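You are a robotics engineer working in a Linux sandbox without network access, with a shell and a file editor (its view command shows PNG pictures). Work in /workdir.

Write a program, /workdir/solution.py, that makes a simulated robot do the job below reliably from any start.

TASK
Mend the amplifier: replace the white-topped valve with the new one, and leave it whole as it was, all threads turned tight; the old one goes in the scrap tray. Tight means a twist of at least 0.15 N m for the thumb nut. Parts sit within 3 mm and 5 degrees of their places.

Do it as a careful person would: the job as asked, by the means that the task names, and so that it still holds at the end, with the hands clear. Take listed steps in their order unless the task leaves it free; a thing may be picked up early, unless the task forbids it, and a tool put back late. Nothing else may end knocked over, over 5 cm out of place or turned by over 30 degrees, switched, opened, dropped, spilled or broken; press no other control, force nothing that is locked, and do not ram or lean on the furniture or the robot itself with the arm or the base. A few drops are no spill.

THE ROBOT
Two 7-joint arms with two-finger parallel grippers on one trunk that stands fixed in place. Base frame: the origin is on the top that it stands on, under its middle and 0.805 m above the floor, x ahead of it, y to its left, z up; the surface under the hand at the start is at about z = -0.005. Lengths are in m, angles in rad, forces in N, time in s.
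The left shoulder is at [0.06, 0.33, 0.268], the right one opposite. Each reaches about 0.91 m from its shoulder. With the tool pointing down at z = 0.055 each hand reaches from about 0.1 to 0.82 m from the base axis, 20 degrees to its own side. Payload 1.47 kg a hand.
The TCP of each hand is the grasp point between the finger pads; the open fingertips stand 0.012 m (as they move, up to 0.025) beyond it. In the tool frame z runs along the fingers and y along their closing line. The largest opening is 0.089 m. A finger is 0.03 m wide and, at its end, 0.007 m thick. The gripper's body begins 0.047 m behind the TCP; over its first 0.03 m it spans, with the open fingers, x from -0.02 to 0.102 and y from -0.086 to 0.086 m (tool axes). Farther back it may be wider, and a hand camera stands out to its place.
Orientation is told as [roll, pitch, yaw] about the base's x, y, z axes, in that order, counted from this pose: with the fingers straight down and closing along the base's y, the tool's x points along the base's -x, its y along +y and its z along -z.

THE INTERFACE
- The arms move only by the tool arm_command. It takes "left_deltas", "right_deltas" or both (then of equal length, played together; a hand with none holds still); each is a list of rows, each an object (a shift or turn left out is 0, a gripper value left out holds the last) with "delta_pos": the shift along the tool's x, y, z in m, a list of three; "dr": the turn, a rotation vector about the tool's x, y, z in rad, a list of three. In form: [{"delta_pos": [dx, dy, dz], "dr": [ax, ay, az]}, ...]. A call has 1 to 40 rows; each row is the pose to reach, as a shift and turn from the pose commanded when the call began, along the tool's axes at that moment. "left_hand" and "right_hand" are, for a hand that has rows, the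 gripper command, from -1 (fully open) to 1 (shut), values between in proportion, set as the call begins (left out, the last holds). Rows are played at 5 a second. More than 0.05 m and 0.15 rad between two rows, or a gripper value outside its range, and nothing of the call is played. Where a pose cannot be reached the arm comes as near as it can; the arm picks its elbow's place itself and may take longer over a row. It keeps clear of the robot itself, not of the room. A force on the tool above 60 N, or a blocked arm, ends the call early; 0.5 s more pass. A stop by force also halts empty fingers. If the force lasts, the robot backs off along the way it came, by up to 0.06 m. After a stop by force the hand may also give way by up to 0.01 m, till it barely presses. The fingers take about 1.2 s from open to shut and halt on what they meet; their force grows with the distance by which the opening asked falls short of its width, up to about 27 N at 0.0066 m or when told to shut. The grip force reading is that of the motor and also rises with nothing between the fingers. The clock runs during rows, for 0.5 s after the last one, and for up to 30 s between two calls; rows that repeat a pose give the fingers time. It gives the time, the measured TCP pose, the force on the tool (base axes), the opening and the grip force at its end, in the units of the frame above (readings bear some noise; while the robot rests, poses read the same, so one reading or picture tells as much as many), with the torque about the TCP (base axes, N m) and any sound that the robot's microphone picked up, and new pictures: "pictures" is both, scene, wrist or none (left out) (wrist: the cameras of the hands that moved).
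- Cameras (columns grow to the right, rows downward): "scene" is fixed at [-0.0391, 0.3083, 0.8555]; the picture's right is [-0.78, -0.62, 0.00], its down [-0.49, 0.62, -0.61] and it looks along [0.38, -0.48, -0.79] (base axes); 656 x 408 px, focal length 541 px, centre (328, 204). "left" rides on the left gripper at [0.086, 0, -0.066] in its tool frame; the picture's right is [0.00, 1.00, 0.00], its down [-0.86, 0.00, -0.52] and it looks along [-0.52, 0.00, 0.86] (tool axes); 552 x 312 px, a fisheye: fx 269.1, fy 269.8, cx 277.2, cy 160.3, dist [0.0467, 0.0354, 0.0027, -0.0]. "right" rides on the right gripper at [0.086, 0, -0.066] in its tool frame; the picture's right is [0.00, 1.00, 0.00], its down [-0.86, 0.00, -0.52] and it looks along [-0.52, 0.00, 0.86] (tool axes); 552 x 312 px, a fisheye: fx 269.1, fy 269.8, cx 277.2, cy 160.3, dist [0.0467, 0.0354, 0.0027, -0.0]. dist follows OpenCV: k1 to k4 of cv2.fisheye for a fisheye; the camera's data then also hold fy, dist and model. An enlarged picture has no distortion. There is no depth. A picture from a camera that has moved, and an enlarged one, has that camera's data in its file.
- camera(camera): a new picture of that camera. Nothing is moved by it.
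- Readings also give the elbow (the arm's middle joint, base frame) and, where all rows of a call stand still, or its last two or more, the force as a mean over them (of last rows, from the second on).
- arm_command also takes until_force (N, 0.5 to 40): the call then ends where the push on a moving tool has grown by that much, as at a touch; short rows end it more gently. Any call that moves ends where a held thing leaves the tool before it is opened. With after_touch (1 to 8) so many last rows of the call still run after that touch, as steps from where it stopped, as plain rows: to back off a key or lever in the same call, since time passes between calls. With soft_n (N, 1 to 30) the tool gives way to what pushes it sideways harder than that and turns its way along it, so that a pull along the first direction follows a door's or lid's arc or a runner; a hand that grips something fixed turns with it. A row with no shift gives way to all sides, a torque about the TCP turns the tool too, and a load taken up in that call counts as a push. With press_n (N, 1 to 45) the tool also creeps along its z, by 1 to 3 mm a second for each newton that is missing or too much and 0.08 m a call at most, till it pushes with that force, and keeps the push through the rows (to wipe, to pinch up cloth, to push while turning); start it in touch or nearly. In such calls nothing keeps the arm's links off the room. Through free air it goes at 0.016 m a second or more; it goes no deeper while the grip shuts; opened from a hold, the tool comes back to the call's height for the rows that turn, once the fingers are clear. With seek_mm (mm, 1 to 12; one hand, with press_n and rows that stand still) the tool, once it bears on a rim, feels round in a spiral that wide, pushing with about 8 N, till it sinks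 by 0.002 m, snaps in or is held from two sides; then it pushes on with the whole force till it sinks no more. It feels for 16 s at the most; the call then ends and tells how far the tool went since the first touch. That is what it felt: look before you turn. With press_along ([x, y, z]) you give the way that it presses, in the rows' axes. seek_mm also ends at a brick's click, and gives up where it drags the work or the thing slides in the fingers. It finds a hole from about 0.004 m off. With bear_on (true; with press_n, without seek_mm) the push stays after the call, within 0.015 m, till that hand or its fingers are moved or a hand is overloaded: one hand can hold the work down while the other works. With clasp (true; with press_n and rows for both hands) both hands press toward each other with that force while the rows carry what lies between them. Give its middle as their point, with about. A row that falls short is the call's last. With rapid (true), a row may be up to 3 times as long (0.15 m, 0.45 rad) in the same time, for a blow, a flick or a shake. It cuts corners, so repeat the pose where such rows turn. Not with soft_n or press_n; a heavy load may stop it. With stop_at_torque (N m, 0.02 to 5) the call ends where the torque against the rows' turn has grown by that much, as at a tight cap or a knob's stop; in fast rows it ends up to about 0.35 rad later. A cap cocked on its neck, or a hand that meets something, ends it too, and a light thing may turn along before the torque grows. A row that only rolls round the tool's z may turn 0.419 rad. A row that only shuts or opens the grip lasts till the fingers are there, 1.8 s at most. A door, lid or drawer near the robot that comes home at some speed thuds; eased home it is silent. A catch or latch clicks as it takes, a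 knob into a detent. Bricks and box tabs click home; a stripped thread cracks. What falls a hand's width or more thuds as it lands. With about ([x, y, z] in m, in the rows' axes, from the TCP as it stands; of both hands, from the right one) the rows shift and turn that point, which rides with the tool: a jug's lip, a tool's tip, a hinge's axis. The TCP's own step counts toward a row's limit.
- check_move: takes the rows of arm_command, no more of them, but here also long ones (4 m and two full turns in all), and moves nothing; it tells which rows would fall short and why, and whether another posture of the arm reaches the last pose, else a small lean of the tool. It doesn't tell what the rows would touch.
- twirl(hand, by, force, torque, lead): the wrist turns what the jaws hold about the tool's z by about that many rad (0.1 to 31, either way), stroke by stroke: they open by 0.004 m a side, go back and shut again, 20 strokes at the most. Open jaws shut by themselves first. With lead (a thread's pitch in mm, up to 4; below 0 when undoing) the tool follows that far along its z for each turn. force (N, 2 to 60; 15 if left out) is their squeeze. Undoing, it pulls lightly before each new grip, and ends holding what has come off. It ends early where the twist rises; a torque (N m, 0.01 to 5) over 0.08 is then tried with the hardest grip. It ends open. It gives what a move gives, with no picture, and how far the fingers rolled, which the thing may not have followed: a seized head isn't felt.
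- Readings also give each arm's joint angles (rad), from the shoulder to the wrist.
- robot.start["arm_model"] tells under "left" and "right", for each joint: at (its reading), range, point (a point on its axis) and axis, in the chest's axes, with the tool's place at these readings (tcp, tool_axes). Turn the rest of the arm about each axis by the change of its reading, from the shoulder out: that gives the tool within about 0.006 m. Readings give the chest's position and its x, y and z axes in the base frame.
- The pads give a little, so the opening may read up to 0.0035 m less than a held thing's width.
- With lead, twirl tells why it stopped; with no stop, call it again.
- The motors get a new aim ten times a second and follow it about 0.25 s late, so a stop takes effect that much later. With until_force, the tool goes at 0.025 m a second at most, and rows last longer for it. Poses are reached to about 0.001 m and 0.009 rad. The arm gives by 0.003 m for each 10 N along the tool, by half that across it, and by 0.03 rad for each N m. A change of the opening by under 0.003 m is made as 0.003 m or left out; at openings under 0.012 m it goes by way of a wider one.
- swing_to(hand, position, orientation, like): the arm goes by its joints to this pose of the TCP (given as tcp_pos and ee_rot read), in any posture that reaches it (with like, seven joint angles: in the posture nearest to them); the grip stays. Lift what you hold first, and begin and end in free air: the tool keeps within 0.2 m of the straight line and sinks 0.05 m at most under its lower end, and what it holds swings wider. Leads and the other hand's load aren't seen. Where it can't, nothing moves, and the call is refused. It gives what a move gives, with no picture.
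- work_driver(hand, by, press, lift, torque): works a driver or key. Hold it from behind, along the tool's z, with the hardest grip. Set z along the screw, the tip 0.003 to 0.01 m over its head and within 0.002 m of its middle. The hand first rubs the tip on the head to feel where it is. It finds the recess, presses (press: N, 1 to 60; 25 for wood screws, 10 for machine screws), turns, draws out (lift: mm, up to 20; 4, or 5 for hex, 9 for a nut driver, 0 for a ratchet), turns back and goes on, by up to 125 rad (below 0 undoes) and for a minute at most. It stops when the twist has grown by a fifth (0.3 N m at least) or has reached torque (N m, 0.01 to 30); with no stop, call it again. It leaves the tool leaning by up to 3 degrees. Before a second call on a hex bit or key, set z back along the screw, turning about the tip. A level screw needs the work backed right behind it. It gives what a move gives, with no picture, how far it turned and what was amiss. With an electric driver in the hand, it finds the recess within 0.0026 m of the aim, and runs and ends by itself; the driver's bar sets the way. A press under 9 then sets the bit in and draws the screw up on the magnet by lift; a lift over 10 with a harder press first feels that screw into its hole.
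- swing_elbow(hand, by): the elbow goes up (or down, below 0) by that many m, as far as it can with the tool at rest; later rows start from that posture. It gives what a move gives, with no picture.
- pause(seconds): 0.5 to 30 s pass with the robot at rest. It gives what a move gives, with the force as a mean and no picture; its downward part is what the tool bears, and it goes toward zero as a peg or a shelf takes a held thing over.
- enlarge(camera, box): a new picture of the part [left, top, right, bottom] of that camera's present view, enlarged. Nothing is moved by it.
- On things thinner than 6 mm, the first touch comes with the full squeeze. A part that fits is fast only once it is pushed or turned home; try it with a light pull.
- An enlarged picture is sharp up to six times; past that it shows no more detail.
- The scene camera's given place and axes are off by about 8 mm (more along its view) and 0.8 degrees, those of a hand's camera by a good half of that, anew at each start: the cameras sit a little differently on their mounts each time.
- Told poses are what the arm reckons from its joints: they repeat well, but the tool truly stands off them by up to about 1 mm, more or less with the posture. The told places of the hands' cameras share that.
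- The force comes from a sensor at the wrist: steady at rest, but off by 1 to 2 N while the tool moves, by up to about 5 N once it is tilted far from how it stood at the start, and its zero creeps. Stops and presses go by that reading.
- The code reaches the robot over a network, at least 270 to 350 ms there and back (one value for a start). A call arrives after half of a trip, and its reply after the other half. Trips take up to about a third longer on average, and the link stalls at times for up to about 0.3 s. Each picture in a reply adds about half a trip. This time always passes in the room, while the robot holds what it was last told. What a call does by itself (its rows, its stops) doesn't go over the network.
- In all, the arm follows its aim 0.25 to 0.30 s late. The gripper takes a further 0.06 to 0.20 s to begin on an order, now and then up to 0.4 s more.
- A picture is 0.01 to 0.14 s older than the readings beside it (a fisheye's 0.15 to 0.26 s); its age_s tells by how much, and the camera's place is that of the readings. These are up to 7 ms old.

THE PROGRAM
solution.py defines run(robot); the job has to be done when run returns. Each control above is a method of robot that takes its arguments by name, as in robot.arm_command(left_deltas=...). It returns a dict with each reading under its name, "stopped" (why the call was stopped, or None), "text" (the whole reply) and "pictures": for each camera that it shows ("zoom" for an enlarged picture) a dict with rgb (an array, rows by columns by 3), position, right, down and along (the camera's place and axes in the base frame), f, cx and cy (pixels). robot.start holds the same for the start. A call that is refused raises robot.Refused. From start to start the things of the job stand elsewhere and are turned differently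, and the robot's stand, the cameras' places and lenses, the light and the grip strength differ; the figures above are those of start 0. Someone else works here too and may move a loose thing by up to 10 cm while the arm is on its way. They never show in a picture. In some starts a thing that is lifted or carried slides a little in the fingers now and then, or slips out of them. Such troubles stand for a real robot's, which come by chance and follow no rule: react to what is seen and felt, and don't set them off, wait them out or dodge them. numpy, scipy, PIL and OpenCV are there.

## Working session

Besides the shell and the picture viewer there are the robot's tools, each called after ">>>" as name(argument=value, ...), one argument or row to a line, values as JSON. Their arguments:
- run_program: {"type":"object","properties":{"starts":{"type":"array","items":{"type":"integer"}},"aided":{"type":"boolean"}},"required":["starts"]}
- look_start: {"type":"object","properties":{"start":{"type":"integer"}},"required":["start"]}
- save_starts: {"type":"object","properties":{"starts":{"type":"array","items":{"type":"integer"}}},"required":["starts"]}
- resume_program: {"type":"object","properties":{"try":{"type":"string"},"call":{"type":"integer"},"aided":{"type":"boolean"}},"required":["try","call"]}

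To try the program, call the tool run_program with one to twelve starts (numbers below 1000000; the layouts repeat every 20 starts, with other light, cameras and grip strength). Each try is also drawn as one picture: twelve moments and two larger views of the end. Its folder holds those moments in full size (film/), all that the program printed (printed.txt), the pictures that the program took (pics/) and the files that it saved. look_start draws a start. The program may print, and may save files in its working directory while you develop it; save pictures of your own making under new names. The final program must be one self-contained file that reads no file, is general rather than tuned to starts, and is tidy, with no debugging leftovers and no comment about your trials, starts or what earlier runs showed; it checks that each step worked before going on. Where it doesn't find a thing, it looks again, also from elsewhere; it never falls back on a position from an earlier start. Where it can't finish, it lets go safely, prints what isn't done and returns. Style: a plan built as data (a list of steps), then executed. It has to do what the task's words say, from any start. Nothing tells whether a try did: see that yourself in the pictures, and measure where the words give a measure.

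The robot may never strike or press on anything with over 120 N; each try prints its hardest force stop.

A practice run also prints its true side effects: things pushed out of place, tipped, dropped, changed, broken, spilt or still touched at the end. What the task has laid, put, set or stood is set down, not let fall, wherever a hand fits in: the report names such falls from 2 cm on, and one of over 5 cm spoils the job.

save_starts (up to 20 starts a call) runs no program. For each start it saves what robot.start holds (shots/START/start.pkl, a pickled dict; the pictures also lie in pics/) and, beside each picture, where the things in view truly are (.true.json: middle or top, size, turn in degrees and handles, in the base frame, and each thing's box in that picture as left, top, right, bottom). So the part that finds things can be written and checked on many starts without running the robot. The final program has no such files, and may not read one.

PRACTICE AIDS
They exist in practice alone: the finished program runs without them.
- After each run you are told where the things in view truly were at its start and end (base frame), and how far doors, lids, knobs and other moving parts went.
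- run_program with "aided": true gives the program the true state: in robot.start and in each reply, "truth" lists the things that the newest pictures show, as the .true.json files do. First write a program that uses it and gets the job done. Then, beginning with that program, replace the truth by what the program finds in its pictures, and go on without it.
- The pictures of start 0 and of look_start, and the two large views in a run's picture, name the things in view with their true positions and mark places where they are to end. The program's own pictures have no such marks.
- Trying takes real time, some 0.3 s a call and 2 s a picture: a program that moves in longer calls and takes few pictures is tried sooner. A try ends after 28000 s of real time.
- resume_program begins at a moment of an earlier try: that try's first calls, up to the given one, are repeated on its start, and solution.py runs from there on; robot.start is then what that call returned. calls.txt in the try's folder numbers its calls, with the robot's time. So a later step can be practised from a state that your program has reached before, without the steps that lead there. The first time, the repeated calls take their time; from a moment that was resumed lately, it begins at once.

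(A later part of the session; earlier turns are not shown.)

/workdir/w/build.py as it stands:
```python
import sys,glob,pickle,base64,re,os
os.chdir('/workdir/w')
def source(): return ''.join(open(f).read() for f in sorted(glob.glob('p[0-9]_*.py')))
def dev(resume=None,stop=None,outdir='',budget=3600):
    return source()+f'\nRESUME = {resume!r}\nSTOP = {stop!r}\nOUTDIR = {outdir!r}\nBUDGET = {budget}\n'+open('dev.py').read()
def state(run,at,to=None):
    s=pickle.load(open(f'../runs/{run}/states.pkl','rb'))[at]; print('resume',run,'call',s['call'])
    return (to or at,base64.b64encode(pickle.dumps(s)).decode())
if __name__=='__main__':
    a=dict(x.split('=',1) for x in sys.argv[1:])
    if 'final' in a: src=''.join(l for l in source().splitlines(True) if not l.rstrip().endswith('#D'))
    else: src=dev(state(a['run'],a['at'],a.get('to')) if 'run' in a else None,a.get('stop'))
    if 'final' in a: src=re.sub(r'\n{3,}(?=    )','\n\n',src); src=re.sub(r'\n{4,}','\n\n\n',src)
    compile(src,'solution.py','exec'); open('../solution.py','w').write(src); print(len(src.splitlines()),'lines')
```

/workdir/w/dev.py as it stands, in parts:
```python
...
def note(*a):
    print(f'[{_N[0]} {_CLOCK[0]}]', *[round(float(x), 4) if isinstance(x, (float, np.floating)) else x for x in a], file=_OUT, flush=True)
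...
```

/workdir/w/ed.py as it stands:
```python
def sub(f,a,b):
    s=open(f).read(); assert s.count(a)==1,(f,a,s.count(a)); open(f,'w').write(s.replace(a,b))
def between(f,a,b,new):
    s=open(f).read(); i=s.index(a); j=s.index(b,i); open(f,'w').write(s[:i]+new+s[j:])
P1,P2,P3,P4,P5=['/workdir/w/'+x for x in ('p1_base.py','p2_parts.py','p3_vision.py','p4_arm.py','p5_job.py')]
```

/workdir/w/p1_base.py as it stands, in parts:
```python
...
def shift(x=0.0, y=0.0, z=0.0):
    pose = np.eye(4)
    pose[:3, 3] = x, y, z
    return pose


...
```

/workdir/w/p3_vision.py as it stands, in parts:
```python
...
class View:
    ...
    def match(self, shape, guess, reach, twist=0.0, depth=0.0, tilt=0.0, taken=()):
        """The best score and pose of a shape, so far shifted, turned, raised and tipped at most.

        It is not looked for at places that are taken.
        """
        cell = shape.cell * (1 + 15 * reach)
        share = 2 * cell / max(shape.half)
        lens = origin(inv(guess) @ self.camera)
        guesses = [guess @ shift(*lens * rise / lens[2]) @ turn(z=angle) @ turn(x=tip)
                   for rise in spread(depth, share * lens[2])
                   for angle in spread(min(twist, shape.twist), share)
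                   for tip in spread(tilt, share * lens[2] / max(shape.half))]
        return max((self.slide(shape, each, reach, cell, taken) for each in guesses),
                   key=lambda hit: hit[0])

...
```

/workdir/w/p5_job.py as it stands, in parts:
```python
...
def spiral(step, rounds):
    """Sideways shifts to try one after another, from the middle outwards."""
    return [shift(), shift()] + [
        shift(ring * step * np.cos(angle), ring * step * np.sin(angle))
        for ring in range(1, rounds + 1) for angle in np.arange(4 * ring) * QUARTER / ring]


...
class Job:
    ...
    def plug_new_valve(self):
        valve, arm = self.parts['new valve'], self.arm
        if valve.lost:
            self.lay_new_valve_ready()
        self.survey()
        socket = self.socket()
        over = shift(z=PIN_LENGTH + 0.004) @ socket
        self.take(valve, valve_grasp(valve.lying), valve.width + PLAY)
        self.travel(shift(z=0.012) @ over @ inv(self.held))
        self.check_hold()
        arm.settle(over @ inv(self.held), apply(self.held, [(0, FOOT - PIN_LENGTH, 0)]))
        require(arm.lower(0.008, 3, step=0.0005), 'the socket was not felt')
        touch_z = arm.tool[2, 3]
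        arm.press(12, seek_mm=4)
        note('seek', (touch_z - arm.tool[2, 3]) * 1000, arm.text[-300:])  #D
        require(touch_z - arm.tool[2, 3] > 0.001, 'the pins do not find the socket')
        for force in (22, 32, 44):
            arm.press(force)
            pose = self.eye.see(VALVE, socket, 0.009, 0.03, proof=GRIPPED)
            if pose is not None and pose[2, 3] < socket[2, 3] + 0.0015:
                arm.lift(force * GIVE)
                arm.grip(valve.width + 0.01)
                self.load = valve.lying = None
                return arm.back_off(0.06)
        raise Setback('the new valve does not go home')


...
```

```bash
cd /workdir/w && grep -B1 -A16 "seek_mm" ../runs/018_start151/notes.txt | grep -v ^chest | sed -E 's/.press_along[^]]*\]//' | cut -c1-420; cat > e4.py <<'E'
from ed import *
sub(P5,"shift(ring * step * np.cos(angle), ring * step * np.sin(angle))","shift(ring * step * np.sin(angle), ring * step * np.cos(angle))")
sub(P3,"cell = shape.cell * (1 + 15 * reach)","cell = shape.cell * (1 + 15 * reach + 5 * tilt)")
sub(P5,"note('seek', (touch_z - arm.tool[2, 3]) * 1000, arm.text[-300:])","note('seek', (touch_z - arm.tool[2, 3]) * 1000)")
E
python3 e4.py; python3 build.py
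```

```text
[304 685.2]    . l [0.2824 0.071  0.1059] e [-0.1  0.5  4.8] [-4. -5.  6.] w 0.0204 F [-1.2  1.  -0.4] T [-0.03  0.02 -0.04] q [ 0.8 -0.3  0.3  2.7 -0.7  0.7 -1.2] {'until_force': 3} ["stopped in row 9 (left hand): the force on the tool changed by as much as was asked; the commanded pose now lies on the row's line, as far along as the tool got"]
[305 688.1]    . l [0.2823 0.0703 0.0981] e [-0.1 -0.7 -7.8] [11. -5. -3.] w 0.0204 F [0.4 0.6 0.2] T [-0.04  0.01 -0.04] q [ 0.8 -0.2  0.3  2.7 -0.7  0.7 -1.1] {'press_n': 12, , 'seek_mm': 4} ['the left tool went since the first touch: [-0.0002, -0.0005, -0.0012]', 'heard: snap', 'stopped in row 8 (left hand): it sank and bears again, or is held from two sides; the commanded pose is now the measured one']
[305 688.1] seek 7.8 ool went since the first touch: [-0.0002, -0.0005, -0.0012]
heard: snap
stopped in row 8 (left hand): it sank and bears again, or is held from two sides; the commanded pose is now the measured one
[306 690.5]    . l [0.2825 0.07   0.098 ] e [ 0.2 -0.3 -0.1] [ 8. -9.  5.] w 0.0204 F [-3.8  8.8 21.4] T [ 0.33 -0.08  0.11] q [ 0.8 -0.2  0.3  2.7 -0.8  0.7 -1.1] {'press_n': 22, } 
[307 690.5] see (0.0105, 0.036) 0.7358 [0.37 0.25 0.  ] [ -0.   0. -12.] [0.2991 0.0757 0.0831]
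[308 692.4]    . l [0.2826 0.0705 0.098 ] e [ 0.1  0.5 -5.5] [-6.  5. -4.] w 0.0204 F [-0.9  2.5  7. ] T [ 0.03 -0.09  0.  ] q [ 0.8 -0.2  0.3  2.7 -0.8  0.7 -1.1]  
[309 694.1]    . l [0.2825 0.0705 0.0979] e [ 0.   0.5 -5.6] [-6.  3. -6.] w 0.0313 F [ 0.1  0.6 -0.7] T [-0.07 -0.02 -0.05] q [ 0.8 -0.2  0.3  2.7 -0.8  0.7 -1.1]  
[310 697.4]    . l [0.2831 0.0705 0.1551] e [ 0.6  0.5 -8.4] [-9. 12. -6.] w 0.0313 F [ 0.1  0.3 -0.7] T [-0.02 -0.01 -0.03] q [ 0.8 -0.4  0.3  2.7 -0.6  0.8 -1.3] {'until_force': 40} 
[311 698.8] ===== put the bar on
[312 703.4]    . l [0.2987 0.0764 0.202 ] e [-0.3  0.4  0.2] [-0.  2.  1.] w 0.0884 F [-0.4  0.   0.1] T [-0.01 -0.05  0.  ] q [ 0.7 -0.4  0.1  2.5  0.1  1.  -0.7]  
[313 703.4] see (0.005, 0.005) 0.8981 [-0.07  0.64 -0.  ] [-0.  0.  0.] [0.2925 0.1584 0.1468]
[314 703.4] see (0.005, 0.005) 0.8562 [ 0.06 -0.22  0.  ] [-0. -0.  0.] [ 0.3054 -0.0059  0.1468]
[314 703.4] amp [0.299  0.0762 0.1468] 0.0781 0.0018 span 0.1649
[315 703.4] check every row is in reach
1342 lines
```

>>> run_program(
  starts=[120,121,142,145,148,149,150,155],
  aided=true,
)

```text
start 120: the program ran to its end; ended at 1287 s after 608 calls; force stops 0; side effects: none; picture: runs/019_start120/film.png
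truly, at the start (base frame, m): valve cage middle [0.309, 0.062, 0.092], turned -90.0 degrees; preamp valve middle [0.309, 0.106, 0.076], turned -90.0 degrees; new valve middle [0.182, 0.006, 0.014], turned -73.0 degrees; thumb nut middle [0.309, 0.144, 0.145], turned 70.0 degrees; thumb nut middle [0.308, -0.02, 0.144], turned -90.0 degrees; white-topped valve middle [0.309, 0.062, 0.083], turned -90.0 degrees; scrap tray top [0.266, -0.227, 0.008], turned 77.0 degrees; fret file middle [0.563, 0.024, 0.482], turned -83.0 degrees; guitar slide middle [0.576, 0.421, 0.505], turned -91.0 degrees; rosewood fingerboard blank middle [0.642, -0.008, 0.481], turned -86.0 degrees; amplifier leaflet middle [0.543, -0.048, 0.138], turned -94.0 degrees; scrap tray middle [0.266, -0.227, 0.016], turned 77.0 degrees; amplifier middle [0.339, 0.062, 0.076], turned -90.0 degrees; bench tuner switch middle [0.518, 0.335, 0.039], turned to -0.0 degrees (shut 0.0, open 50.0); amplifier board middle [0.293, 0.052, 0.009], turned -90.0 degrees; open wax tin middle [0.4, -0.379, 0.005], turned 90.0 degrees
truly, at the end (base frame, m): valve cage middle [0.31, 0.062, 0.092], turned -90.0 degrees; preamp valve middle [0.31, 0.106, 0.076], turned -90.0 degrees; mains valve middle [0.309, 0.018, 0.08], turned -90.0 degrees; new valve middle [0.31, 0.063, 0.083], turned -180.0 degrees; thumb nut middle [0.31, 0.144, 0.144], turned 22.0 degrees; thumb nut middle [0.309, -0.02, 0.144], turned -110.0 degrees; white-topped valve middle [0.269, -0.227, 0.018], turned 70.0 degrees; scrap tray top [0.267, -0.226, 0.008], turned 77.0 degrees; fret file middle [0.563, 0.024, 0.482], turned -83.0 degrees; guitar slide middle [0.576, 0.421, 0.505], turned -91.0 degrees; amplifier middle [0.34, 0.062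, 0.076], turned -90.0 degrees; bench tuner switch middle [0.518, 0.335, 0.039], turned to -0.0 degrees (shut 0.0, open 50.0); amplifier board middle [0.295, 0.052, 0.009], turned -90.0 degrees; felt polishing block middle [0.24, -0.378, 0.013], turned -90.0 degrees; rosewood fingerboard blank middle [0.642, -0.008, 0.481], turned -86.0 degrees
truly, parts that move: bench tuner switch turns from 0 (shut) to 50 (open) degrees: -0 at the start, -0 to -0 on the way, -0 at the end; battery tester test button slides from 0 (shut) to 4 (open) mm: -0 at the start, -0 to -0 on the way, -0 at the end; height gauge switch turns from 0 (shut) to 50 (open) degrees: -0 at the start, -0 to -0 on the way, -0 at the end; height gauge slider slides from 0 (shut) to 58 (open) mm: 0 at the start, 0 to 0 on the way, 0 at the end
Setback while trying to set the right nut on: what was held slipped out
The amplifier is mended and the old valve is in the scrap tray.
calls 608 clock 1286.9 wall 1570 cpu 80

start 121: the program ran to its end; ended at 1289 s after 588 calls; force stops 0; side effects: none; picture: runs/019_start121/film.png
truly, at the start (base frame, m): valve cage middle [0.335, 0.024, 0.093], turned -96.0 degrees; mains valve middle [0.33, -0.02, 0.081], turned -96.0 degrees; new valve middle [0.298, -0.14, 0.015], turned 52.0 degrees; thumb nut middle [0.344, 0.105, 0.145], turned -96.0 degrees; thumb nut middle [0.326, -0.058, 0.145], turned -96.0 degrees; white-topped valve middle [0.335, 0.024, 0.084], turned -96.0 degrees; scrap tray top [0.316, -0.281, 0.008], turned -96.0 degrees; guitar slide middle [0.613, 0.114, 0.505], turned -97.0 degrees; fret file middle [0.585, -0.023, 0.483], turned -109.0 degrees; guitar slide middle [0.619, 0.171, 0.505], turned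 -94.0 degrees; guitar slide middle [0.624, 0.234, 0.505], turned -94.0 degrees; guitar slide middle [0.673, 0.107, 0.505], turned -98.0 degrees; guitar slide middle [0.632, 0.292, 0.505], turned -98.0 degrees; guitar slide middle [0.678, 0.165, 0.505], turned -96.0 degrees; bushing drift middle [0.624, -0.317, 0.548], turned 83.0 degrees; rosewood fingerboard blank middle [0.66, -0.083, 0.481], turned -96.0 degrees
truly, at the end (base frame, m): valve cage middle [0.336, 0.023, 0.093], turned -96.0 degrees; new valve middle [0.336, 0.024, 0.084], turned 173.0 degrees; thumb nut middle [0.345, 0.105, 0.145], turned 129.0 degrees; thumb nut middle [0.327, -0.057, 0.145], turned 154.0 degrees; white-topped valve middle [0.321, -0.282, 0.019], turned 60.0 degrees; scrap tray top [0.317, -0.281, 0.008], turned -96.0 degrees; guitar slide middle [0.624, 0.234, 0.505], turned -94.0 degrees; guitar slide middle [0.619, 0.171, 0.505], turned -94.0 degrees; guitar slide middle [0.632, 0.292, 0.505], turned -98.0 degrees; guitar slide middle [0.613, 0.114, 0.505], turned -97.0 degrees; guitar slide middle [0.638, 0.352, 0.505], turned -97.0 degrees; fret file middle [0.585, -0.023, 0.483], turned -109.0 degrees; amplifier middle [0.366, 0.021, 0.077], turned -96.0 degrees; fret setter middle [0.609, -0.436, 0.548], turned 83.0 degrees; guitar slide middle [0.685, 0.226, 0.505], turned -98.0 degrees; guitar slide middle [0.678, 0.165, 0.505], turned -96.0 degrees
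truly, parts that move: bench tuner switch turns from 0 (shut) to 50 (open) degrees: -0 at the start, -0 to -0 on the way, -0 at the end; cloths drawer slides from 0 (shut) to 336 (open) mm: 0 at the start, 0 to 0 on the way, 0 at the end; battery tester test button slides from 0 (shut) to 4 (open) mm: -0 at the start, -0 to -0 on the way, -0 at the end; height gauge switch turns from 0 (shut) to 50 (open) degrees: -0 at the start, -0 to -0 on the way, -0 at the end
The amplifier is mended and the old valve is in the scrap tray.
calls 588 clock 1289.3 wall 1605 cpu 76

start 142: the program ran to its end; ended at 1680 s after 725 calls; force stops 0; side effects: none; picture: runs/019_start142/film.png
truly, at the start (base frame, m): valve cage middle [0.299, 0.121, 0.092], turned -92.0 degrees; new valve middle [0.318, -0.04, 0.014], turned 82.0 degrees; thumb nut middle [0.302, 0.203, 0.144], turned -92.0 degrees; thumb nut middle [0.297, 0.04, 0.145], turned 117.0 degrees; scrap tray top [0.234, -0.164, 0.008], turned -94.0 degrees; guitar slide middle [0.57, 0.293, 0.505], turned -89.0 degrees; guitar slide middle [0.569, 0.235, 0.505], turned -92.0 degrees; guitar slide middle [0.629, 0.291, 0.505], turned -91.0 degrees; amplifier leaflet middle [0.528, 0.008, 0.138], turned -96.0 degrees; amplifier middle [0.329, 0.121, 0.076], turned -92.0 degrees; bench tuner switch middle [0.514, 0.391, 0.039], turned to -0.0 degrees (shut 0.0, open 50.0); scrap tray middle [0.234, -0.164, 0.016], turned -94.0 degrees; amplifier board middle [0.284, 0.112, 0.009], turned -92.0 degrees
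truly, at the end (base frame, m): keeper bar middle [0.405, 0.377, 0.014], turned -17.0 degrees; valve cage middle [0.326, 0.301, 0.049], turned -2.0 degrees; preamp valve middle [0.301, 0.166, 0.076], turned -92.0 degrees; mains valve middle [0.299, 0.078, 0.08], turned -92.0 degrees; new valve middle [0.299, 0.122, 0.083], turned -151.0 degrees; thumb nut middle [0.398, 0.404, 0.01], turned -123.0 degrees; thumb nut middle [0.397, 0.359, 0.01], turned -49.0 degrees; white-topped valve middle [0.234, -0.164, 0.018], turned 80.0 degrees; scrap tray top [0.234, -0.164, 0.008], turned -94.0 degrees; amplifier middle [0.33, 0.121, 0.076], turned -92.0 degrees; amplifier board middle [0.285, 0.112, 0.009], turned -92.0 degrees; bench tuner switch middle [0.514, 0.391, 0.039], turned to -0.0 degrees (shut 0.0, open 50.0); amplifier leaflet middle [0.528, 0.008, 0.138], turned -96.0 degrees
truly, parts that move: bench tuner switch turns from 0 (shut) to 50 (open) degrees: -0 at the start, -0 to -0 on the way, -0 at the end; battery tester test button slides from 0 (shut) to 4 (open) mm: -0 at the start, -0 to -0 on the way, -0 at the end; cloths drawer slides from 0 (shut) to 336 (open) mm: 34.8 at the start, 34.8 to 34.8 on the way, 34.8 at the end; height gauge switch turns from 0 (shut) to 50 (open) degrees: -0 at the start, -0 to -0 on the way, -0 at the end; height gauge slider slides from 0 (shut) to 58 (open) mm: 0 at the start, 0 to 0 on the way, 0 at the end; strings drawer slides from 0 (shut) to 336 (open) mm: 0 at the start, 0 to 0 on the way, 0 at the end
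Setback while trying to put the bar on: the bar is not where it was
Setback while trying to put the bar on: the bar is not where it was
Setback while trying to put the bar on: the bar is not where it was
Setback while trying to put the bar on: the bar is not where it was
Setback while trying to put the bar on: the bar is not where it was
Not done: put the bar on; put the cage on; set the right nut on; tighten the right nut; set the left nut on; tighten the left nut; see that the old valve is still in the tray; take the hands clear
calls 725 clock 1679.3 wall 2242 cpu 572

start 145: the program ran to its end; ended at 676 s after 307 calls; force stops 5, the hardest at 126 N; side effects: none; picture: runs/019_start145/film.png
truly, at the start (base frame, m): valve cage middle [0.307, 0.136, 0.088], turned -96.0 degrees; preamp valve middle [0.312, 0.18, 0.072], turned -96.0 degrees; mains valve middle [0.302, 0.092, 0.076], turned -96.0 degrees; new valve middle [0.213, -0.06, 0.01], turned 27.0 degrees; thumb nut middle [0.316, 0.218, 0.14], turned -96.0 degrees; thumb nut middle [0.298, 0.055, 0.14], turned -96.0 degrees; white-topped valve middle [0.307, 0.136, 0.079], turned -96.0 degrees; scrap tray top [0.226, -0.143, 0.004], turned 169.0 degrees; amplifier leaflet middle [0.56, -0.037, 0.134], turned -100.0 degrees; amplifier middle [0.337, 0.133, 0.072], turned -96.0 degrees; bench tuner switch middle [0.542, 0.388, 0.035], turned to -0.0 degrees (shut 0.0, open 50.0); amplifier board middle [0.291, 0.128, 0.005], turned -96.0 degrees; scrap tray middle [0.226, -0.143, 0.012], turned 169.0 degrees; open wax tin middle [0.355, -0.311, 0.001], turned -96.0 degrees
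truly, at the end (base frame, m): keeper bar middle [0.326, 0.315, 0.094], turned -6.0 degrees; valve cage middle [0.326, 0.315, 0.045], turned -6.0 degrees; preamp valve middle [0.312, 0.18, 0.072], turned -96.0 degrees; mains valve middle [0.302, 0.092, 0.076], turned -96.0 degrees; new valve middle [0.216, -0.059, 0.01], turned 27.0 degrees; thumb nut middle [0.426, 0.409, 0.006], turned 152.0 degrees; thumb nut middle [0.421, 0.349, 0.006], turned -118.0 degrees; white-topped valve middle [0.307, 0.136, 0.079], turned -96.0 degrees; scrap tray top [0.226, -0.143, 0.004], turned 169.0 degrees; amplifier middle [0.337, 0.133, 0.072], turned -96.0 degrees; open wax tin middle [0.355, -0.311, 0.001], turned -96.0 degrees; amplifier board middle [0.291, 0.128, 0.005], turned -96.0 degrees; polishing cloth middle [0.523, -0.317, -0.006], its own corners [[0.473, -0.252, -0.009], [0.47, -0.259, -0.007], [0.474, -0.259, -0.005], [0.482, -0.255, -0.004]], 28% lying open; felt polishing block middle [0.196, -0.295, 0.009], turned -96.0 degrees; bench tuner switch middle [0.542, 0.388, 0.035], turned to -0.0 degrees (shut 0.0, open 50.0)
truly, parts that move: bench tuner switch turns from 0 (shut) to 50 (open) degrees: -0 at the start, -0 to -0 on the way, -0 at the end; battery tester test button slides from 0 (shut) to 4 (open) mm: -0 at the start, -0 to -0 on the way, -0 at the end; cloths drawer slides from 0 (shut) to 336 (open) mm: 0 at the start, 0 to 0 on the way, 0 at the end; height gauge switch turns from 0 (shut) to 50 (open) degrees: -0 at the start, -0 to -0 on the way, -0 at the end; height gauge slider slides from 0 (shut) to 58 (open) mm: 0 at the start, 0 to 0 on the way, 0 at the end
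Setback while trying to undo the left nut: what was held slipped out
Setback while trying to put the old valve in the scrap tray: the arm was stopped: stopped in row 14 (right hand): the force on the tool passed its limit at 79 N (the readings are from after the stop); the commanded pose is now the measured one
Setback while trying to put the old valve in the scrap tray: the arm was stopped: stopped in row 5 (right hand): the force on the tool passed its limit at 96 N (the readings are from after the stop); the commanded pose is now the measured one
Setback while trying to put the old valve in the scrap tray: the arm was stopped: stopped in row 14 (right hand): the force on the tool passed its limit at 126 N (the readings are from after the stop); the commanded pose is now the measured one
Setback while trying to put the old valve in the scrap tray: the arm was stopped: stopped in row 6 (right hand): the force on the tool passed its limit at 79 N (the readings are from after the stop); the commanded pose is now the measured one
Setback while trying to put the old valve in the scrap tray: the arm was stopped: stopped in row 14 (right hand): the force on the tool passed its limit at 84 N (the readings are from after the stop); the commanded pose is now the measured one
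Not done: put the old valve in the scrap tray; lay the new valve ready; plug the new valve in; put the bar on; put the cage on; set the right nut on; tighten the right nut; set the left nut on; tighten the left nut; see that the old valve is still in the tray; take the hands clear
calls 307 clock 675.8 wall 763 cpu 32

start 148: the program ran to its end; ended at 1275 s after 582 calls; force stops 0; side effects: none; picture: runs/019_start148/film.png
truly, at the start (base frame, m): valve cage middle [0.318, 0.103, 0.09], turned -83.0 degrees; preamp valve middle [0.313, 0.147, 0.074], turned -83.0 degrees; mains valve middle [0.323, 0.06, 0.078], turned -83.0 degrees; new valve middle [0.222, -0.003, 0.012], turned 47.0 degrees; thumb nut middle [0.308, 0.185, 0.143], turned -8.0 degrees; thumb nut middle [0.327, 0.022, 0.142], turned -83.0 degrees; white-topped valve middle [0.318, 0.103, 0.081], turned -83.0 degrees; scrap tray top [0.368, -0.198, 0.005], turned -83.0 degrees; fret rubber middle [0.604, -0.131, 0.487], turned -77.0 degrees; guitar slide middle [0.551, 0.374, 0.502], turned -80.0 degrees; guitar slide middle [0.546, 0.432, 0.502], turned -85.0 degrees; punch stand middle [0.693, -0.21, 0.498], turned 101.0 degrees; amplifier middle [0.347, 0.107, 0.074], turned -83.0 degrees; guitar slide middle [0.538, 0.492, 0.502], turned -84.0 degrees; amplifier leaflet middle [0.595, 0.04, 0.136], turned -80.0 degrees; amplifier board middle [0.304, 0.092, 0.007], turned -83.0 degrees
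truly, at the end (base frame, m): valve cage middle [0.319, 0.104, 0.09], turned -83.0 degrees; preamp valve middle [0.313, 0.147, 0.074], turned -83.0 degrees; mains valve middle [0.323, 0.06, 0.078], turned -83.0 degrees; new valve middle [0.319, 0.104, 0.081], turned -146.0 degrees; thumb nut middle [0.309, 0.185, 0.142], turned 59.0 degrees; thumb nut middle [0.328, 0.022, 0.142], turned -119.0 degrees; white-topped valve middle [0.377, -0.196, 0.016], turned 90.0 degrees; scrap tray top [0.369, -0.198, 0.005], turned -83.0 degrees; guitar slide middle [0.568, 0.255, 0.502], turned -84.0 degrees; guitar slide middle [0.561, 0.312, 0.502], turned -81.0 degrees; fret file middle [0.571, 0.109, 0.48], turned -78.0 degrees; guitar slide middle [0.551, 0.374, 0.502], turned -80.0 degrees; guitar slide middle [0.546, 0.432, 0.502], turned -85.0 degrees; amplifier middle [0.348, 0.107, 0.074], turned -83.0 degrees; guitar slide middle [0.619, 0.319, 0.502], turned -83.0 degrees; guitar slide middle [0.628, 0.261, 0.502], turned -84.0 degrees
truly, parts that move: bench tuner switch turns from 0 (shut) to 50 (open) degrees: -0 at the start, -0 to -0 on the way, -0 at the end; battery tester test button slides from 0 (shut) to 4 (open) mm: -0 at the start, -0 to -0 on the way, -0 at the end; height gauge switch turns from 0 (shut) to 50 (open) degrees: -0 at the start, -0 to -0 on the way, -0 at the end; strings drawer slides from 0 (shut) to 336 (open) mm: 0 at the start, 0 to 0 on the way, 0 at the end
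Setback while trying to lay the new valve ready: the arm was stopped: stopped in row 11 (left hand): the arm was blocked; the commanded pose is now the measured one
Setback while trying to lay the new valve ready: the arm was stopped: stopped in row 4 (left hand): the arm was blocked (hand on something outside); the commanded pose is now the measured one
The amplifier is mended and the old valve is in the scrap tray.
calls 582 clock 1275.1 wall 1585 cpu 66

start 149: the program ran to its end; ended at 923 s after 385 calls; force stops 0; side effects: none; picture: runs/019_start149/film.png
truly, at the start (base frame, m): valve cage middle [0.323, 0.083, 0.096], turned -88.0 degrees; new valve middle [0.25, -0.111, 0.018], turned -13.0 degrees; thumb nut middle [0.32, 0.165, 0.149], turned 77.0 degrees; thumb nut middle [0.327, 0.001, 0.148], turned -88.0 degrees; scrap tray top [0.315, -0.211, 0.012], turned 95.0 degrees; guitar slide middle [0.584, 0.216, 0.509], turned -88.0 degrees; guitar slide middle [0.581, 0.273, 0.509], turned -85.0 degrees; guitar slide middle [0.576, 0.336, 0.509], turned -85.0 degrees; fret file middle [0.584, 0.026, 0.486], turned -89.0 degrees; guitar slide middle [0.644, 0.218, 0.509], turned -89.0 degrees; guitar slide middle [0.64, 0.276, 0.509], turned -87.0 degrees; guitar slide middle [0.576, 0.394, 0.509], turned -89.0 degrees; guitar slide middle [0.638, 0.337, 0.509], turned -89.0 degrees; guitar slide middle [0.634, 0.397, 0.509], turned -85.0 degrees; guitar slide middle [0.572, 0.455, 0.509], turned -89.0 degrees; amplifier middle [0.353, 0.085, 0.08], turned -88.0 degrees
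truly, at the end (base frame, m): keeper bar middle [0.338, 0.14, 0.062], turned -79.0 degrees; valve cage middle [0.326, 0.264, 0.053], turned 3.0 degrees; preamp valve middle [0.322, 0.127, 0.08], turned -88.0 degrees; mains valve middle [0.326, 0.039, 0.084], turned -88.0 degrees; new valve middle [0.252, -0.111, 0.018], turned -13.0 degrees; thumb nut middle [0.401, 0.371, 0.014], turned 158.0 degrees; thumb nut middle [0.404, 0.327, 0.014], turned -92.0 degrees; white-topped valve middle [0.324, 0.083, 0.087], turned -88.0 degrees; scrap tray top [0.315, -0.211, 0.012], turned 95.0 degrees; guitar slide middle [0.581, 0.273, 0.509], turned -85.0 degrees; guitar slide middle [0.584, 0.216, 0.509], turned -88.0 degrees; guitar slide middle [0.576, 0.336, 0.509], turned -85.0 degrees; guitar slide middle [0.576, 0.394, 0.509], turned -89.0 degrees; fret file middle [0.584, 0.026, 0.486], turned -89.0 degrees; amplifier middle [0.354, 0.085, 0.08], turned -88.0 degrees; guitar slide middle [0.64, 0.276, 0.509], turned -87.0 degrees
truly, parts that move: bench tuner switch turns from 0 (shut) to 50 (open) degrees: -0 at the start, -0 to -0 on the way, -0 at the end; battery tester test button slides from 0 (shut) to 4 (open) mm: -0 at the start, -0 to -0 on the way, -0 at the end; height gauge switch turns from 0 (shut) to 50 (open) degrees: -0 at the start, -0 to -0 on the way, -0 at the end; height gauge slider slides from 0 (shut) to 58 (open) mm: 0 at the start, 0 to 0 on the way, 0 at the end
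Setback while trying to take the bar off: what was held slipped out
Setback while trying to take the bar off: the bar is not to be seen
Setback while trying to take the bar off: the bar is not to be seen
Setback while trying to take the bar off: the bar is not to be seen
Setback while trying to take the bar off: the bar is not to be seen
Not done: take the bar off; find the white-topped valve; put the old valve in the scrap tray; lay the new valve ready; plug the new valve in; put the bar on; put the cage on; set the right nut on; tighten the right nut; set the left nut on; tighten the left nut; see that the old valve is still in the tray; take the hands clear
calls 385 clock 923.2 wall 1223 cpu 328

start 150: the program ran to its end; ended at 1310 s after 574 calls; force stops 0; side effects: none; picture: runs/019_start150/film.png
truly, at the start (base frame, m): valve cage middle [0.341, 0.165, 0.092], turned -89.0 degrees; preamp valve middle [0.34, 0.209, 0.075], turned -89.0 degrees; mains valve middle [0.341, 0.121, 0.08], turned -89.0 degrees; new valve middle [0.253, 0.064, 0.014], turned 84.0 degrees; thumb nut middle [0.339, 0.247, 0.144], turned -89.0 degrees; thumb nut middle [0.342, 0.083, 0.144], turned -89.0 degrees; white-topped valve middle [0.341, 0.165, 0.082], turned -89.0 degrees; scrap tray top [0.303, -0.125, 0.007], turned -111.0 degrees; fret rubber middle [0.591, -0.185, 0.509], turned -94.0 degrees; fret file middle [0.58, 0.089, 0.482], turned -96.0 degrees; punch stand middle [0.671, -0.196, 0.5], turned 82.0 degrees; guitar slide middle [0.605, 0.29, 0.504], turned -90.0 degrees; guitar slide middle [0.604, 0.348, 0.504], turned -87.0 degrees; guitar slide middle [0.6, 0.41, 0.504], turned -86.0 degrees; guitar slide middle [0.665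, 0.291, 0.504], turned -90.0 degrees; guitar slide middle [0.662, 0.349, 0.504], turned -89.0 degrees
truly, at the end (base frame, m): valve cage middle [0.341, 0.164, 0.092], turned -89.0 degrees; preamp valve middle [0.34, 0.208, 0.075], turned -89.0 degrees; mains valve middle [0.342, 0.12, 0.08], turned -89.0 degrees; new valve middle [0.34, 0.164, 0.083], turned -149.0 degrees; thumb nut middle [0.34, 0.246, 0.144], turned 102.0 degrees; thumb nut middle [0.343, 0.082, 0.144], turned 141.0 degrees; white-topped valve middle [0.3, -0.125, 0.018], turned 90.0 degrees; scrap tray top [0.303, -0.125, 0.007], turned -111.0 degrees; amplifier middle [0.371, 0.165, 0.076], turned -89.0 degrees; amplifier board middle [0.326, 0.154, 0.009], turned -89.0 degrees; bench tuner switch middle [0.543, 0.443, 0.039], turned to -0.0 degrees (shut 0.0, open 50.0)
truly, parts that move: bench tuner switch turns from 0 (shut) to 50 (open) degrees: -0 at the start, -0 to -0 on the way, -0 at the end; battery tester test button slides from 0 (shut) to 4 (open) mm: -0 at the start, -0 to -0 on the way, -0 at the end; height gauge switch turns from 0 (shut) to 50 (open) degrees: -0 at the start, -0 to -0 on the way, -0 at the end; height gauge slider slides from 0 (shut) to 58 (open) mm: 0 at the start, 0 to 0 on the way, 0 at the end
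The amplifier is mended and the old valve is in the scrap tray.
calls 574 clock 1309.8 wall 1600 cpu 59

start 155: the program ran to its end; ended at 1205 s after 575 calls; force stops 0; side effects: none; picture: runs/019_start155/film.png
truly, at the start (base frame, m): 
truly, at the end (base frame, m): valve cage middle [0.341, 0.006, 0.088], turned -92.0 degrees; preamp valve middle [0.343, 0.048, 0.072], turned -92.0 degrees; new valve middle [0.341, 0.004, 0.079], turned -153.0 degrees; thumb nut middle [0.344, 0.086, 0.14], turned 132.0 degrees; thumb nut middle [0.338, -0.077, 0.14], turned -4.0 degrees; white-topped valve middle [0.202, -0.141, 0.014], turned 90.0 degrees; scrap tray top [0.201, -0.141, 0.004], turned -103.0 degrees; guitar slide middle [0.614, 0.236, 0.501], turned -89.0 degrees; guitar slide middle [0.618, 0.294, 0.501], turned -94.0 degrees; guitar slide middle [0.614, 0.173, 0.501], turned -90.0 degrees; guitar slide middle [0.619, 0.355, 0.501], turned -93.0 degrees; guitar slide middle [0.612, 0.115, 0.501], turned -93.0 degrees; guitar slide middle [0.675, 0.232, 0.501], turned -94.0 degrees; guitar slide middle [0.676, 0.292, 0.501], turned -89.0 degrees; felt polishing block middle [0.26, -0.433, 0.009], turned -92.0 degrees; amplifier middle [0.371, 0.003, 0.072], turned -92.0 degrees
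truly, parts that move: bench tuner switch turns from 0 (shut) to 50 (open) degrees: -0 at the start, -0 to -0 on the way, -0 at the end; cloths drawer slides from 0 (shut) to 336 (open) mm: 0 at the start, 0 to 0 on the way, 0 at the end; battery tester test button slides from 0 (shut) to 4 (open) mm: -0 at the start, -0 to -0 on the way, -0 at the end; height gauge switch turns from 0 (shut) to 50 (open) degrees: -0 at the start, -0 to -0 on the way, -0 at the end; strings drawer slides from 0 (shut) to 336 (open) mm: 0 at the start, 0 to 0 on the way, 0 at the end
Setback while trying to put the cage on: the cage is not where it was
The amplifier is mended and the old valve is in the scrap tray.
calls 575 clock 1205.3 wall 1505 cpu 76
```

```bash
cd /workdir/runs && f() { grep -v -E "^(chest|stops|heard)" $1/notes.txt | sed -E 's/the commanded pose.*//; s/the force on the tool//'; }; echo == 145; f 019_start145 | grep -B4 "SETBACK" | head -24 | cut -c1-290; echo == 148; f 019_start148 | grep -B5 "SETBACK" | cut -c1-290; echo == 149; f 019_start149 | grep -m1 -B7 "SETBACK" | cut -c1-290;  echo == 120; f 019_start120 | grep -m1 -B4 -A8 "SETBACK" | cut -c1-290
```

```text
== 145
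[78 188.1]    . l [0.3159 0.2179 0.1884] e [ 0.1 -0.1  0.3] [1. 1. 3.] w 0.0231 F [-0.6  0.4 -0.7] T [-0.06 -0.1   0.  ] q [-0.1 -0.7  0.5  2.7  0.3  1.1  2. ] {'until_force': 5} 
[79 188.1] check every row is in reach
[79 188.1] chose 0.008 [ 0.3751  0.2158  0.027  -1.8915  0.      0.    ]
[80 194.0]    . l [0.4155 0.3652 0.1977] e [-10.9 -45.2  54.4] [ -5.   3. 661.] w 0.0 F [-0.3  0.3  0. ] T [-0.05 -0.07  0.01] q [ 0.2 -0.4 -0.3  2.5 -0.1  1.  -1. ]  ['heard: thud', 'stopped in row 24 (left hand): the held thing left the tool; 
[80 194.0] SETBACK undo the left nut what was held slipped out
--
[242 523.8] see (0.005, 0.005) 0.7542 [-0.01  0.18  0.  ] [0. 0. 0.] [0.2986 0.0553 0.144 ]
[242 523.8] amp [0.3072 0.137  0.144 ] -0.1055 -0.001 span 0.1644
[243 530.4]    . l [0.2912 0.1354 0.1515] e [-0.5  0.9  0.5] [-4.  3. -1.] w 0.0309 F [-0.9 -0.1  0.2] T [ 0.   -0.12  0.01] q [ 0.7 -0.7  0.2  3.  -0.5  0.7 -1.7]  
[244 535.2]    . r [ 0.3691 -0.404   0.3509] e [ 103.1 -399.1  136.9] [-281. -637. 2259.] w 0.0 F [-0.2 -0.3  0.4] T [0.01 0.02 0.  ] q [-0.2 -0.6 -0.1  2.3  0.1  1.4 -1. ]  ['stopped in row 14 (right hand):  passed its limit at 79 N (the readings are from after the stop); 
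[244 535.2] SETBACK put the old valve in the scrap tray the arm was stopped: stopped in row 14 (right hand):  passed its limit at 79 N (the readings are from after the stop); 
--
[255 553.8] see (0.005, 0.005) 0.7192 [-0.13 -0.15  0.  ] [-0. -0.  0.] [0.2984 0.0551 0.144 ]
[255 553.8] amp [0.3071 0.1369 0.144 ] -0.1057 -0.001 span 0.1645
[256 560.4]    . l [0.2922 0.1337 0.1515] e [ 0.6 -0.7  0.5] [ 0. -0. -1.] w 0.0309 F [-1.2 -0.1 -0.1] T [ 0.   -0.17 -0.01] q [ 0.7 -0.7  0.2  3.  -0.5  0.7 -1.7]  
[257 562.2]    . r [ 0.3719 -0.3693  0.3412] e [ 106.  -364.3  127.2] [-409. -740. 1952.] w 0.0 F [ 0.7  1.2 -0.9] T [-0.11  0.12  0.04] q [-0.2 -0.8 -0.1  2.4  0.2  1.3 -0.7]  ['stopped in row 5 (right hand):  passed its limit at 96 N (the readings are from after the stop); 
[257 562.2] SETBACK put the old valve in the scrap tray the arm was stopped: stopped in row 5 (right hand):  passed its limit at 96 N (the readings are from after the stop); 
--
[271 588.8] see (0.005, 0.005) 0.8502 [ 0.17 -0.21  0.  ] [-0. -0.  0.] [0.2986 0.0549 0.144 ]
[271 588.8] amp [0.3072 0.1368 0.144 ] -0.1056 -0.001 span 0.1648
[272 595.4]    . l [0.2925 0.1334 0.1512] e [ 0.8 -0.8  0.2] [ 2. -1.  4.] w 0.0312 F [-0.7  0.1  0.3] T [-0.02 -0.11 -0.01] q [ 0.7 -0.7  0.2  3.  -0.5  0.7 -1.7]  
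[273 599.0]    . r [ 0.3737 -0.3908  0.3503] e [ 107.7 -385.5  136.3] [-351. -676. 2177.] w 0.0 F [-0.6 -0.1 -0.5] T [-0.01 -0.07  0.  ] q [-0.1 -0.7 -0.2  2.3  0.1  1.3 -0.8]  ['stopped in row 14 (right hand):  passed its limit at 126 N (the readings are from after the stop); 
[273 599.0] SETBACK put the old valve in the scrap tray the arm was stopped: stopped in row 14 (right hand):  passed its limit at 126 N (the readings are from after the stop); 
--
== 148
[248 557.3] search old valve 0 0.8325 [ 0.376  -0.1947  0.012 ]
[250 557.3] see (0.0105, 0.036) 0.7599 [-0.19  0.2   4.3 ] [ 0. -0.  6.] [ 0.3758 -0.1949  0.0163]
[250 557.3] colours [167.6639  64.9896  32.5069] [232.3857 240.1656 219.3422]
[250 557.3] ===== lay the new valve ready
[251 563.6]    . l [0.4758 0.1053 0.2705] e [ 140.9 -320.3   -1. ] [  -8.   -1. -827.] w 0.0888 F [ 0.3  0.3 -0.5] T [-0.05  0.05  0.  ] q [-0.3 -0.   0.8  1.9  0.   1.2 -0.9]  ['the left wrist leant on something, up to 21 N', 'stopped in row 11 (left hand): the arm was blocked; 
[251 563.6] SETBACK lay the new valve ready the arm was stopped: stopped in row 11 (left hand): the arm was blocked; 
[253 566.1]    . l [0.4758 0.1046 0.2705] e [ 0.  -0.7  0. ] [ 2.  0. -2.] w 0.0888 F [ 0.4  0.1 -0.5] T [-0.03  0.05  0.  ] q [-0.3 -0.   0.8  1.9  0.   1.2 -0.9]  
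[255 569.8]    . l [0.4617 0.1318 0.2713] e [ 126.8 -293.8   -0.2] [   2.   -3. -774.] w 0.0888 F [ 0.2  0.6 -0.3] T [-0.09  0.03  0.  ] q [-0.3 -0.1  0.7  2.   0.1  1.2 -1. ]  ['the left wrist leant on something, up to 37 N', 'hardest press of base, trunk or arm so far: 31 N', 'stopped in
[255 569.8] SETBACK lay the new valve ready the arm was stopped: stopped in row 4 (left hand): the arm was blocked (hand on something outside); 
== 149
[184 405.9]    . l [0.3234 0.0846 0.1448] e [-0.2  0.1  0.3] [-3. -2. -3.] w 0.036 F [0.6 0.6 0.2] T [-0.08  0.07  0.01] q [ 0.7 -0.3  0.1  2.6  0.   0.8 -0.8] {'until_force': 3} 
[185 407.1]    . l [0.3235 0.0846 0.1451] e [-0.1  0.1  0.6] [-3. -2. -3.] w 0.036 F [0.8 0.4 0.1] T [-0.05  0.1   0.01] q [ 0.7 -0.3  0.1  2.6  0.   0.8 -0.8]  
[186 408.8]    . l [0.3234 0.0846 0.1451] e [-0.2  0.1  0.6] [-3. -2. -3.] w 0.022 F [0.8 0.4 0. ] T [-0.04  0.1   0.  ] q [ 0.7 -0.3  0.1  2.6  0.   0.8 -0.8]  
[187 411.4]    . l [0.323  0.0846 0.1893] e [-0.6  0.1  0.8] [-5. -4. -3.] w 0.022 F [ 0.8  0.5 -0.7] T [-0.07  0.1   0.  ] q [ 0.7 -0.3  0.1  2.5  0.   1.  -0.8] {'until_force': 12} 
[188 411.4] check every row is in reach
[188 411.4] chose -0.2899 [ 0.2735 -0.2418  0.1233  0.2899 -0.      0.    ]
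[189 413.9]    . l [0.3386 0.1761 0.2075] e [ 13.  -88.5  54.2] [  -6.   -9. -818.] w 0.0 F [ 0.5  0.4 -0.3] T [-0.04  0.08  0.01] q [ 0.5 -0.5  0.   2.6  0.   1.1 -0.3]  ['stopped in row 8 (left hand): the held thing left the tool; 
[189 413.9] SETBACK take the bar off what was held slipped out
== 120
[426 886.9]    . l [0.4006 0.301  0.031 ] e [-1.3 -0.3 -0.7] [-3.  2.  8.] w 0.038 F [-0.1 -0.1  0.7] T [ 0.04 -0.03  0.01] q [-1.5 -0.3  1.7  2.7  0.6  0.5 -0.4]  
[427 888.1]    . l [0.4007 0.3014 0.031 ] e [-1.4 -0.1 -0.7] [-1.  2.  1.] w 0.038 F [-0.1  0.   0.9] T [ 0.02 -0.03  0.01] q [-1.5 -0.3  1.7  2.7  0.6  0.5 -0.4]  
[428 889.7]    . l [0.4008 0.3015 0.031 ] e [-1.3 -0.  -0.7] [-1.  2.  1.] w 0.0231 F [0.  0.  1.1] T [ 0.02 -0.03  0.01] q [-1.5 -0.3  1.7  2.7  0.6  0.5 -0.4]  
[429 891.9]    . l [0.4016 0.3015 0.056 ] e [-0.5 -0.  -0.7] [-1.  2.  1.] w 0.0 F [-0.2  0.   0.7] T [ 0.02 -0.05  0.02] q [-1.3 -0.3  1.4  2.7  0.6  0.6 -0.4]  ['stopped in row 6 (left hand): the held thing left the tool; 
[429 891.9] SETBACK set the right nut on what was held slipped out
[431 894.6]    . l [0.4015 0.3015 0.0559] e [-0.1  0.  -0.1] [-0. -0. -0.] w 0.0101 F [-0.4  0.   0.7] T [ 0.03 -0.07  0.01] q [-1.3 -0.3  1.4  2.7  0.6  0.6 -0.4]  
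[432 901.5]    . l [0.4018 0.3011 0.2029] e [ 0.2 -0.4 -0.1] [-0.  0. -0.] w 0.0101 F [-0.3 -0.1  0.8] T [ 0.04 -0.05  0.01] q [-0.9 -0.7  0.9  2.5  0.6  1.2 -0.4] {'until_force': 40} 
[434 908.1]    . l [0.3093 0.0624 0.2038] e [-0.2  0.   0.2] [ 2. -2.  3.] w 0.0888 F [-0.1  0.1  0.6] T [ 0.02 -0.02  0.01] q [-0.3 -0.6  1.   2.4  0.6  1.2 -1.2]  
[435 908.1] see (0.005, 0.005) 0.6574 [ 0.05  0.71 -0.  ] [-0. -0. -0.] [0.3099 0.1451 0.1486]
[436 908.1] see (0.005, 0.005) 0.9918 [-0.05  0.01  0.  ] [-0.  0. -0.] [ 0.309  -0.0196  0.1486]
[436 908.1] amp [0.3095 0.0627 0.1486] -0.0054 0.0036 span 0.1647
[437 912.3]    . l [0.372  0.3409 0.2742] e [-0.5  0.4  0.6] [-4. -0. -1.] w 0.0888 F [-0.3 -0.1  0.6] T [ 0.05 -0.07  0.01] q [-0.7 -0.7  0.5  2.4  0.3  1.4 -1.2]  
[438 912.3] search right nut 0 0.9776 [0.4015 0.3015 0.0166]
```

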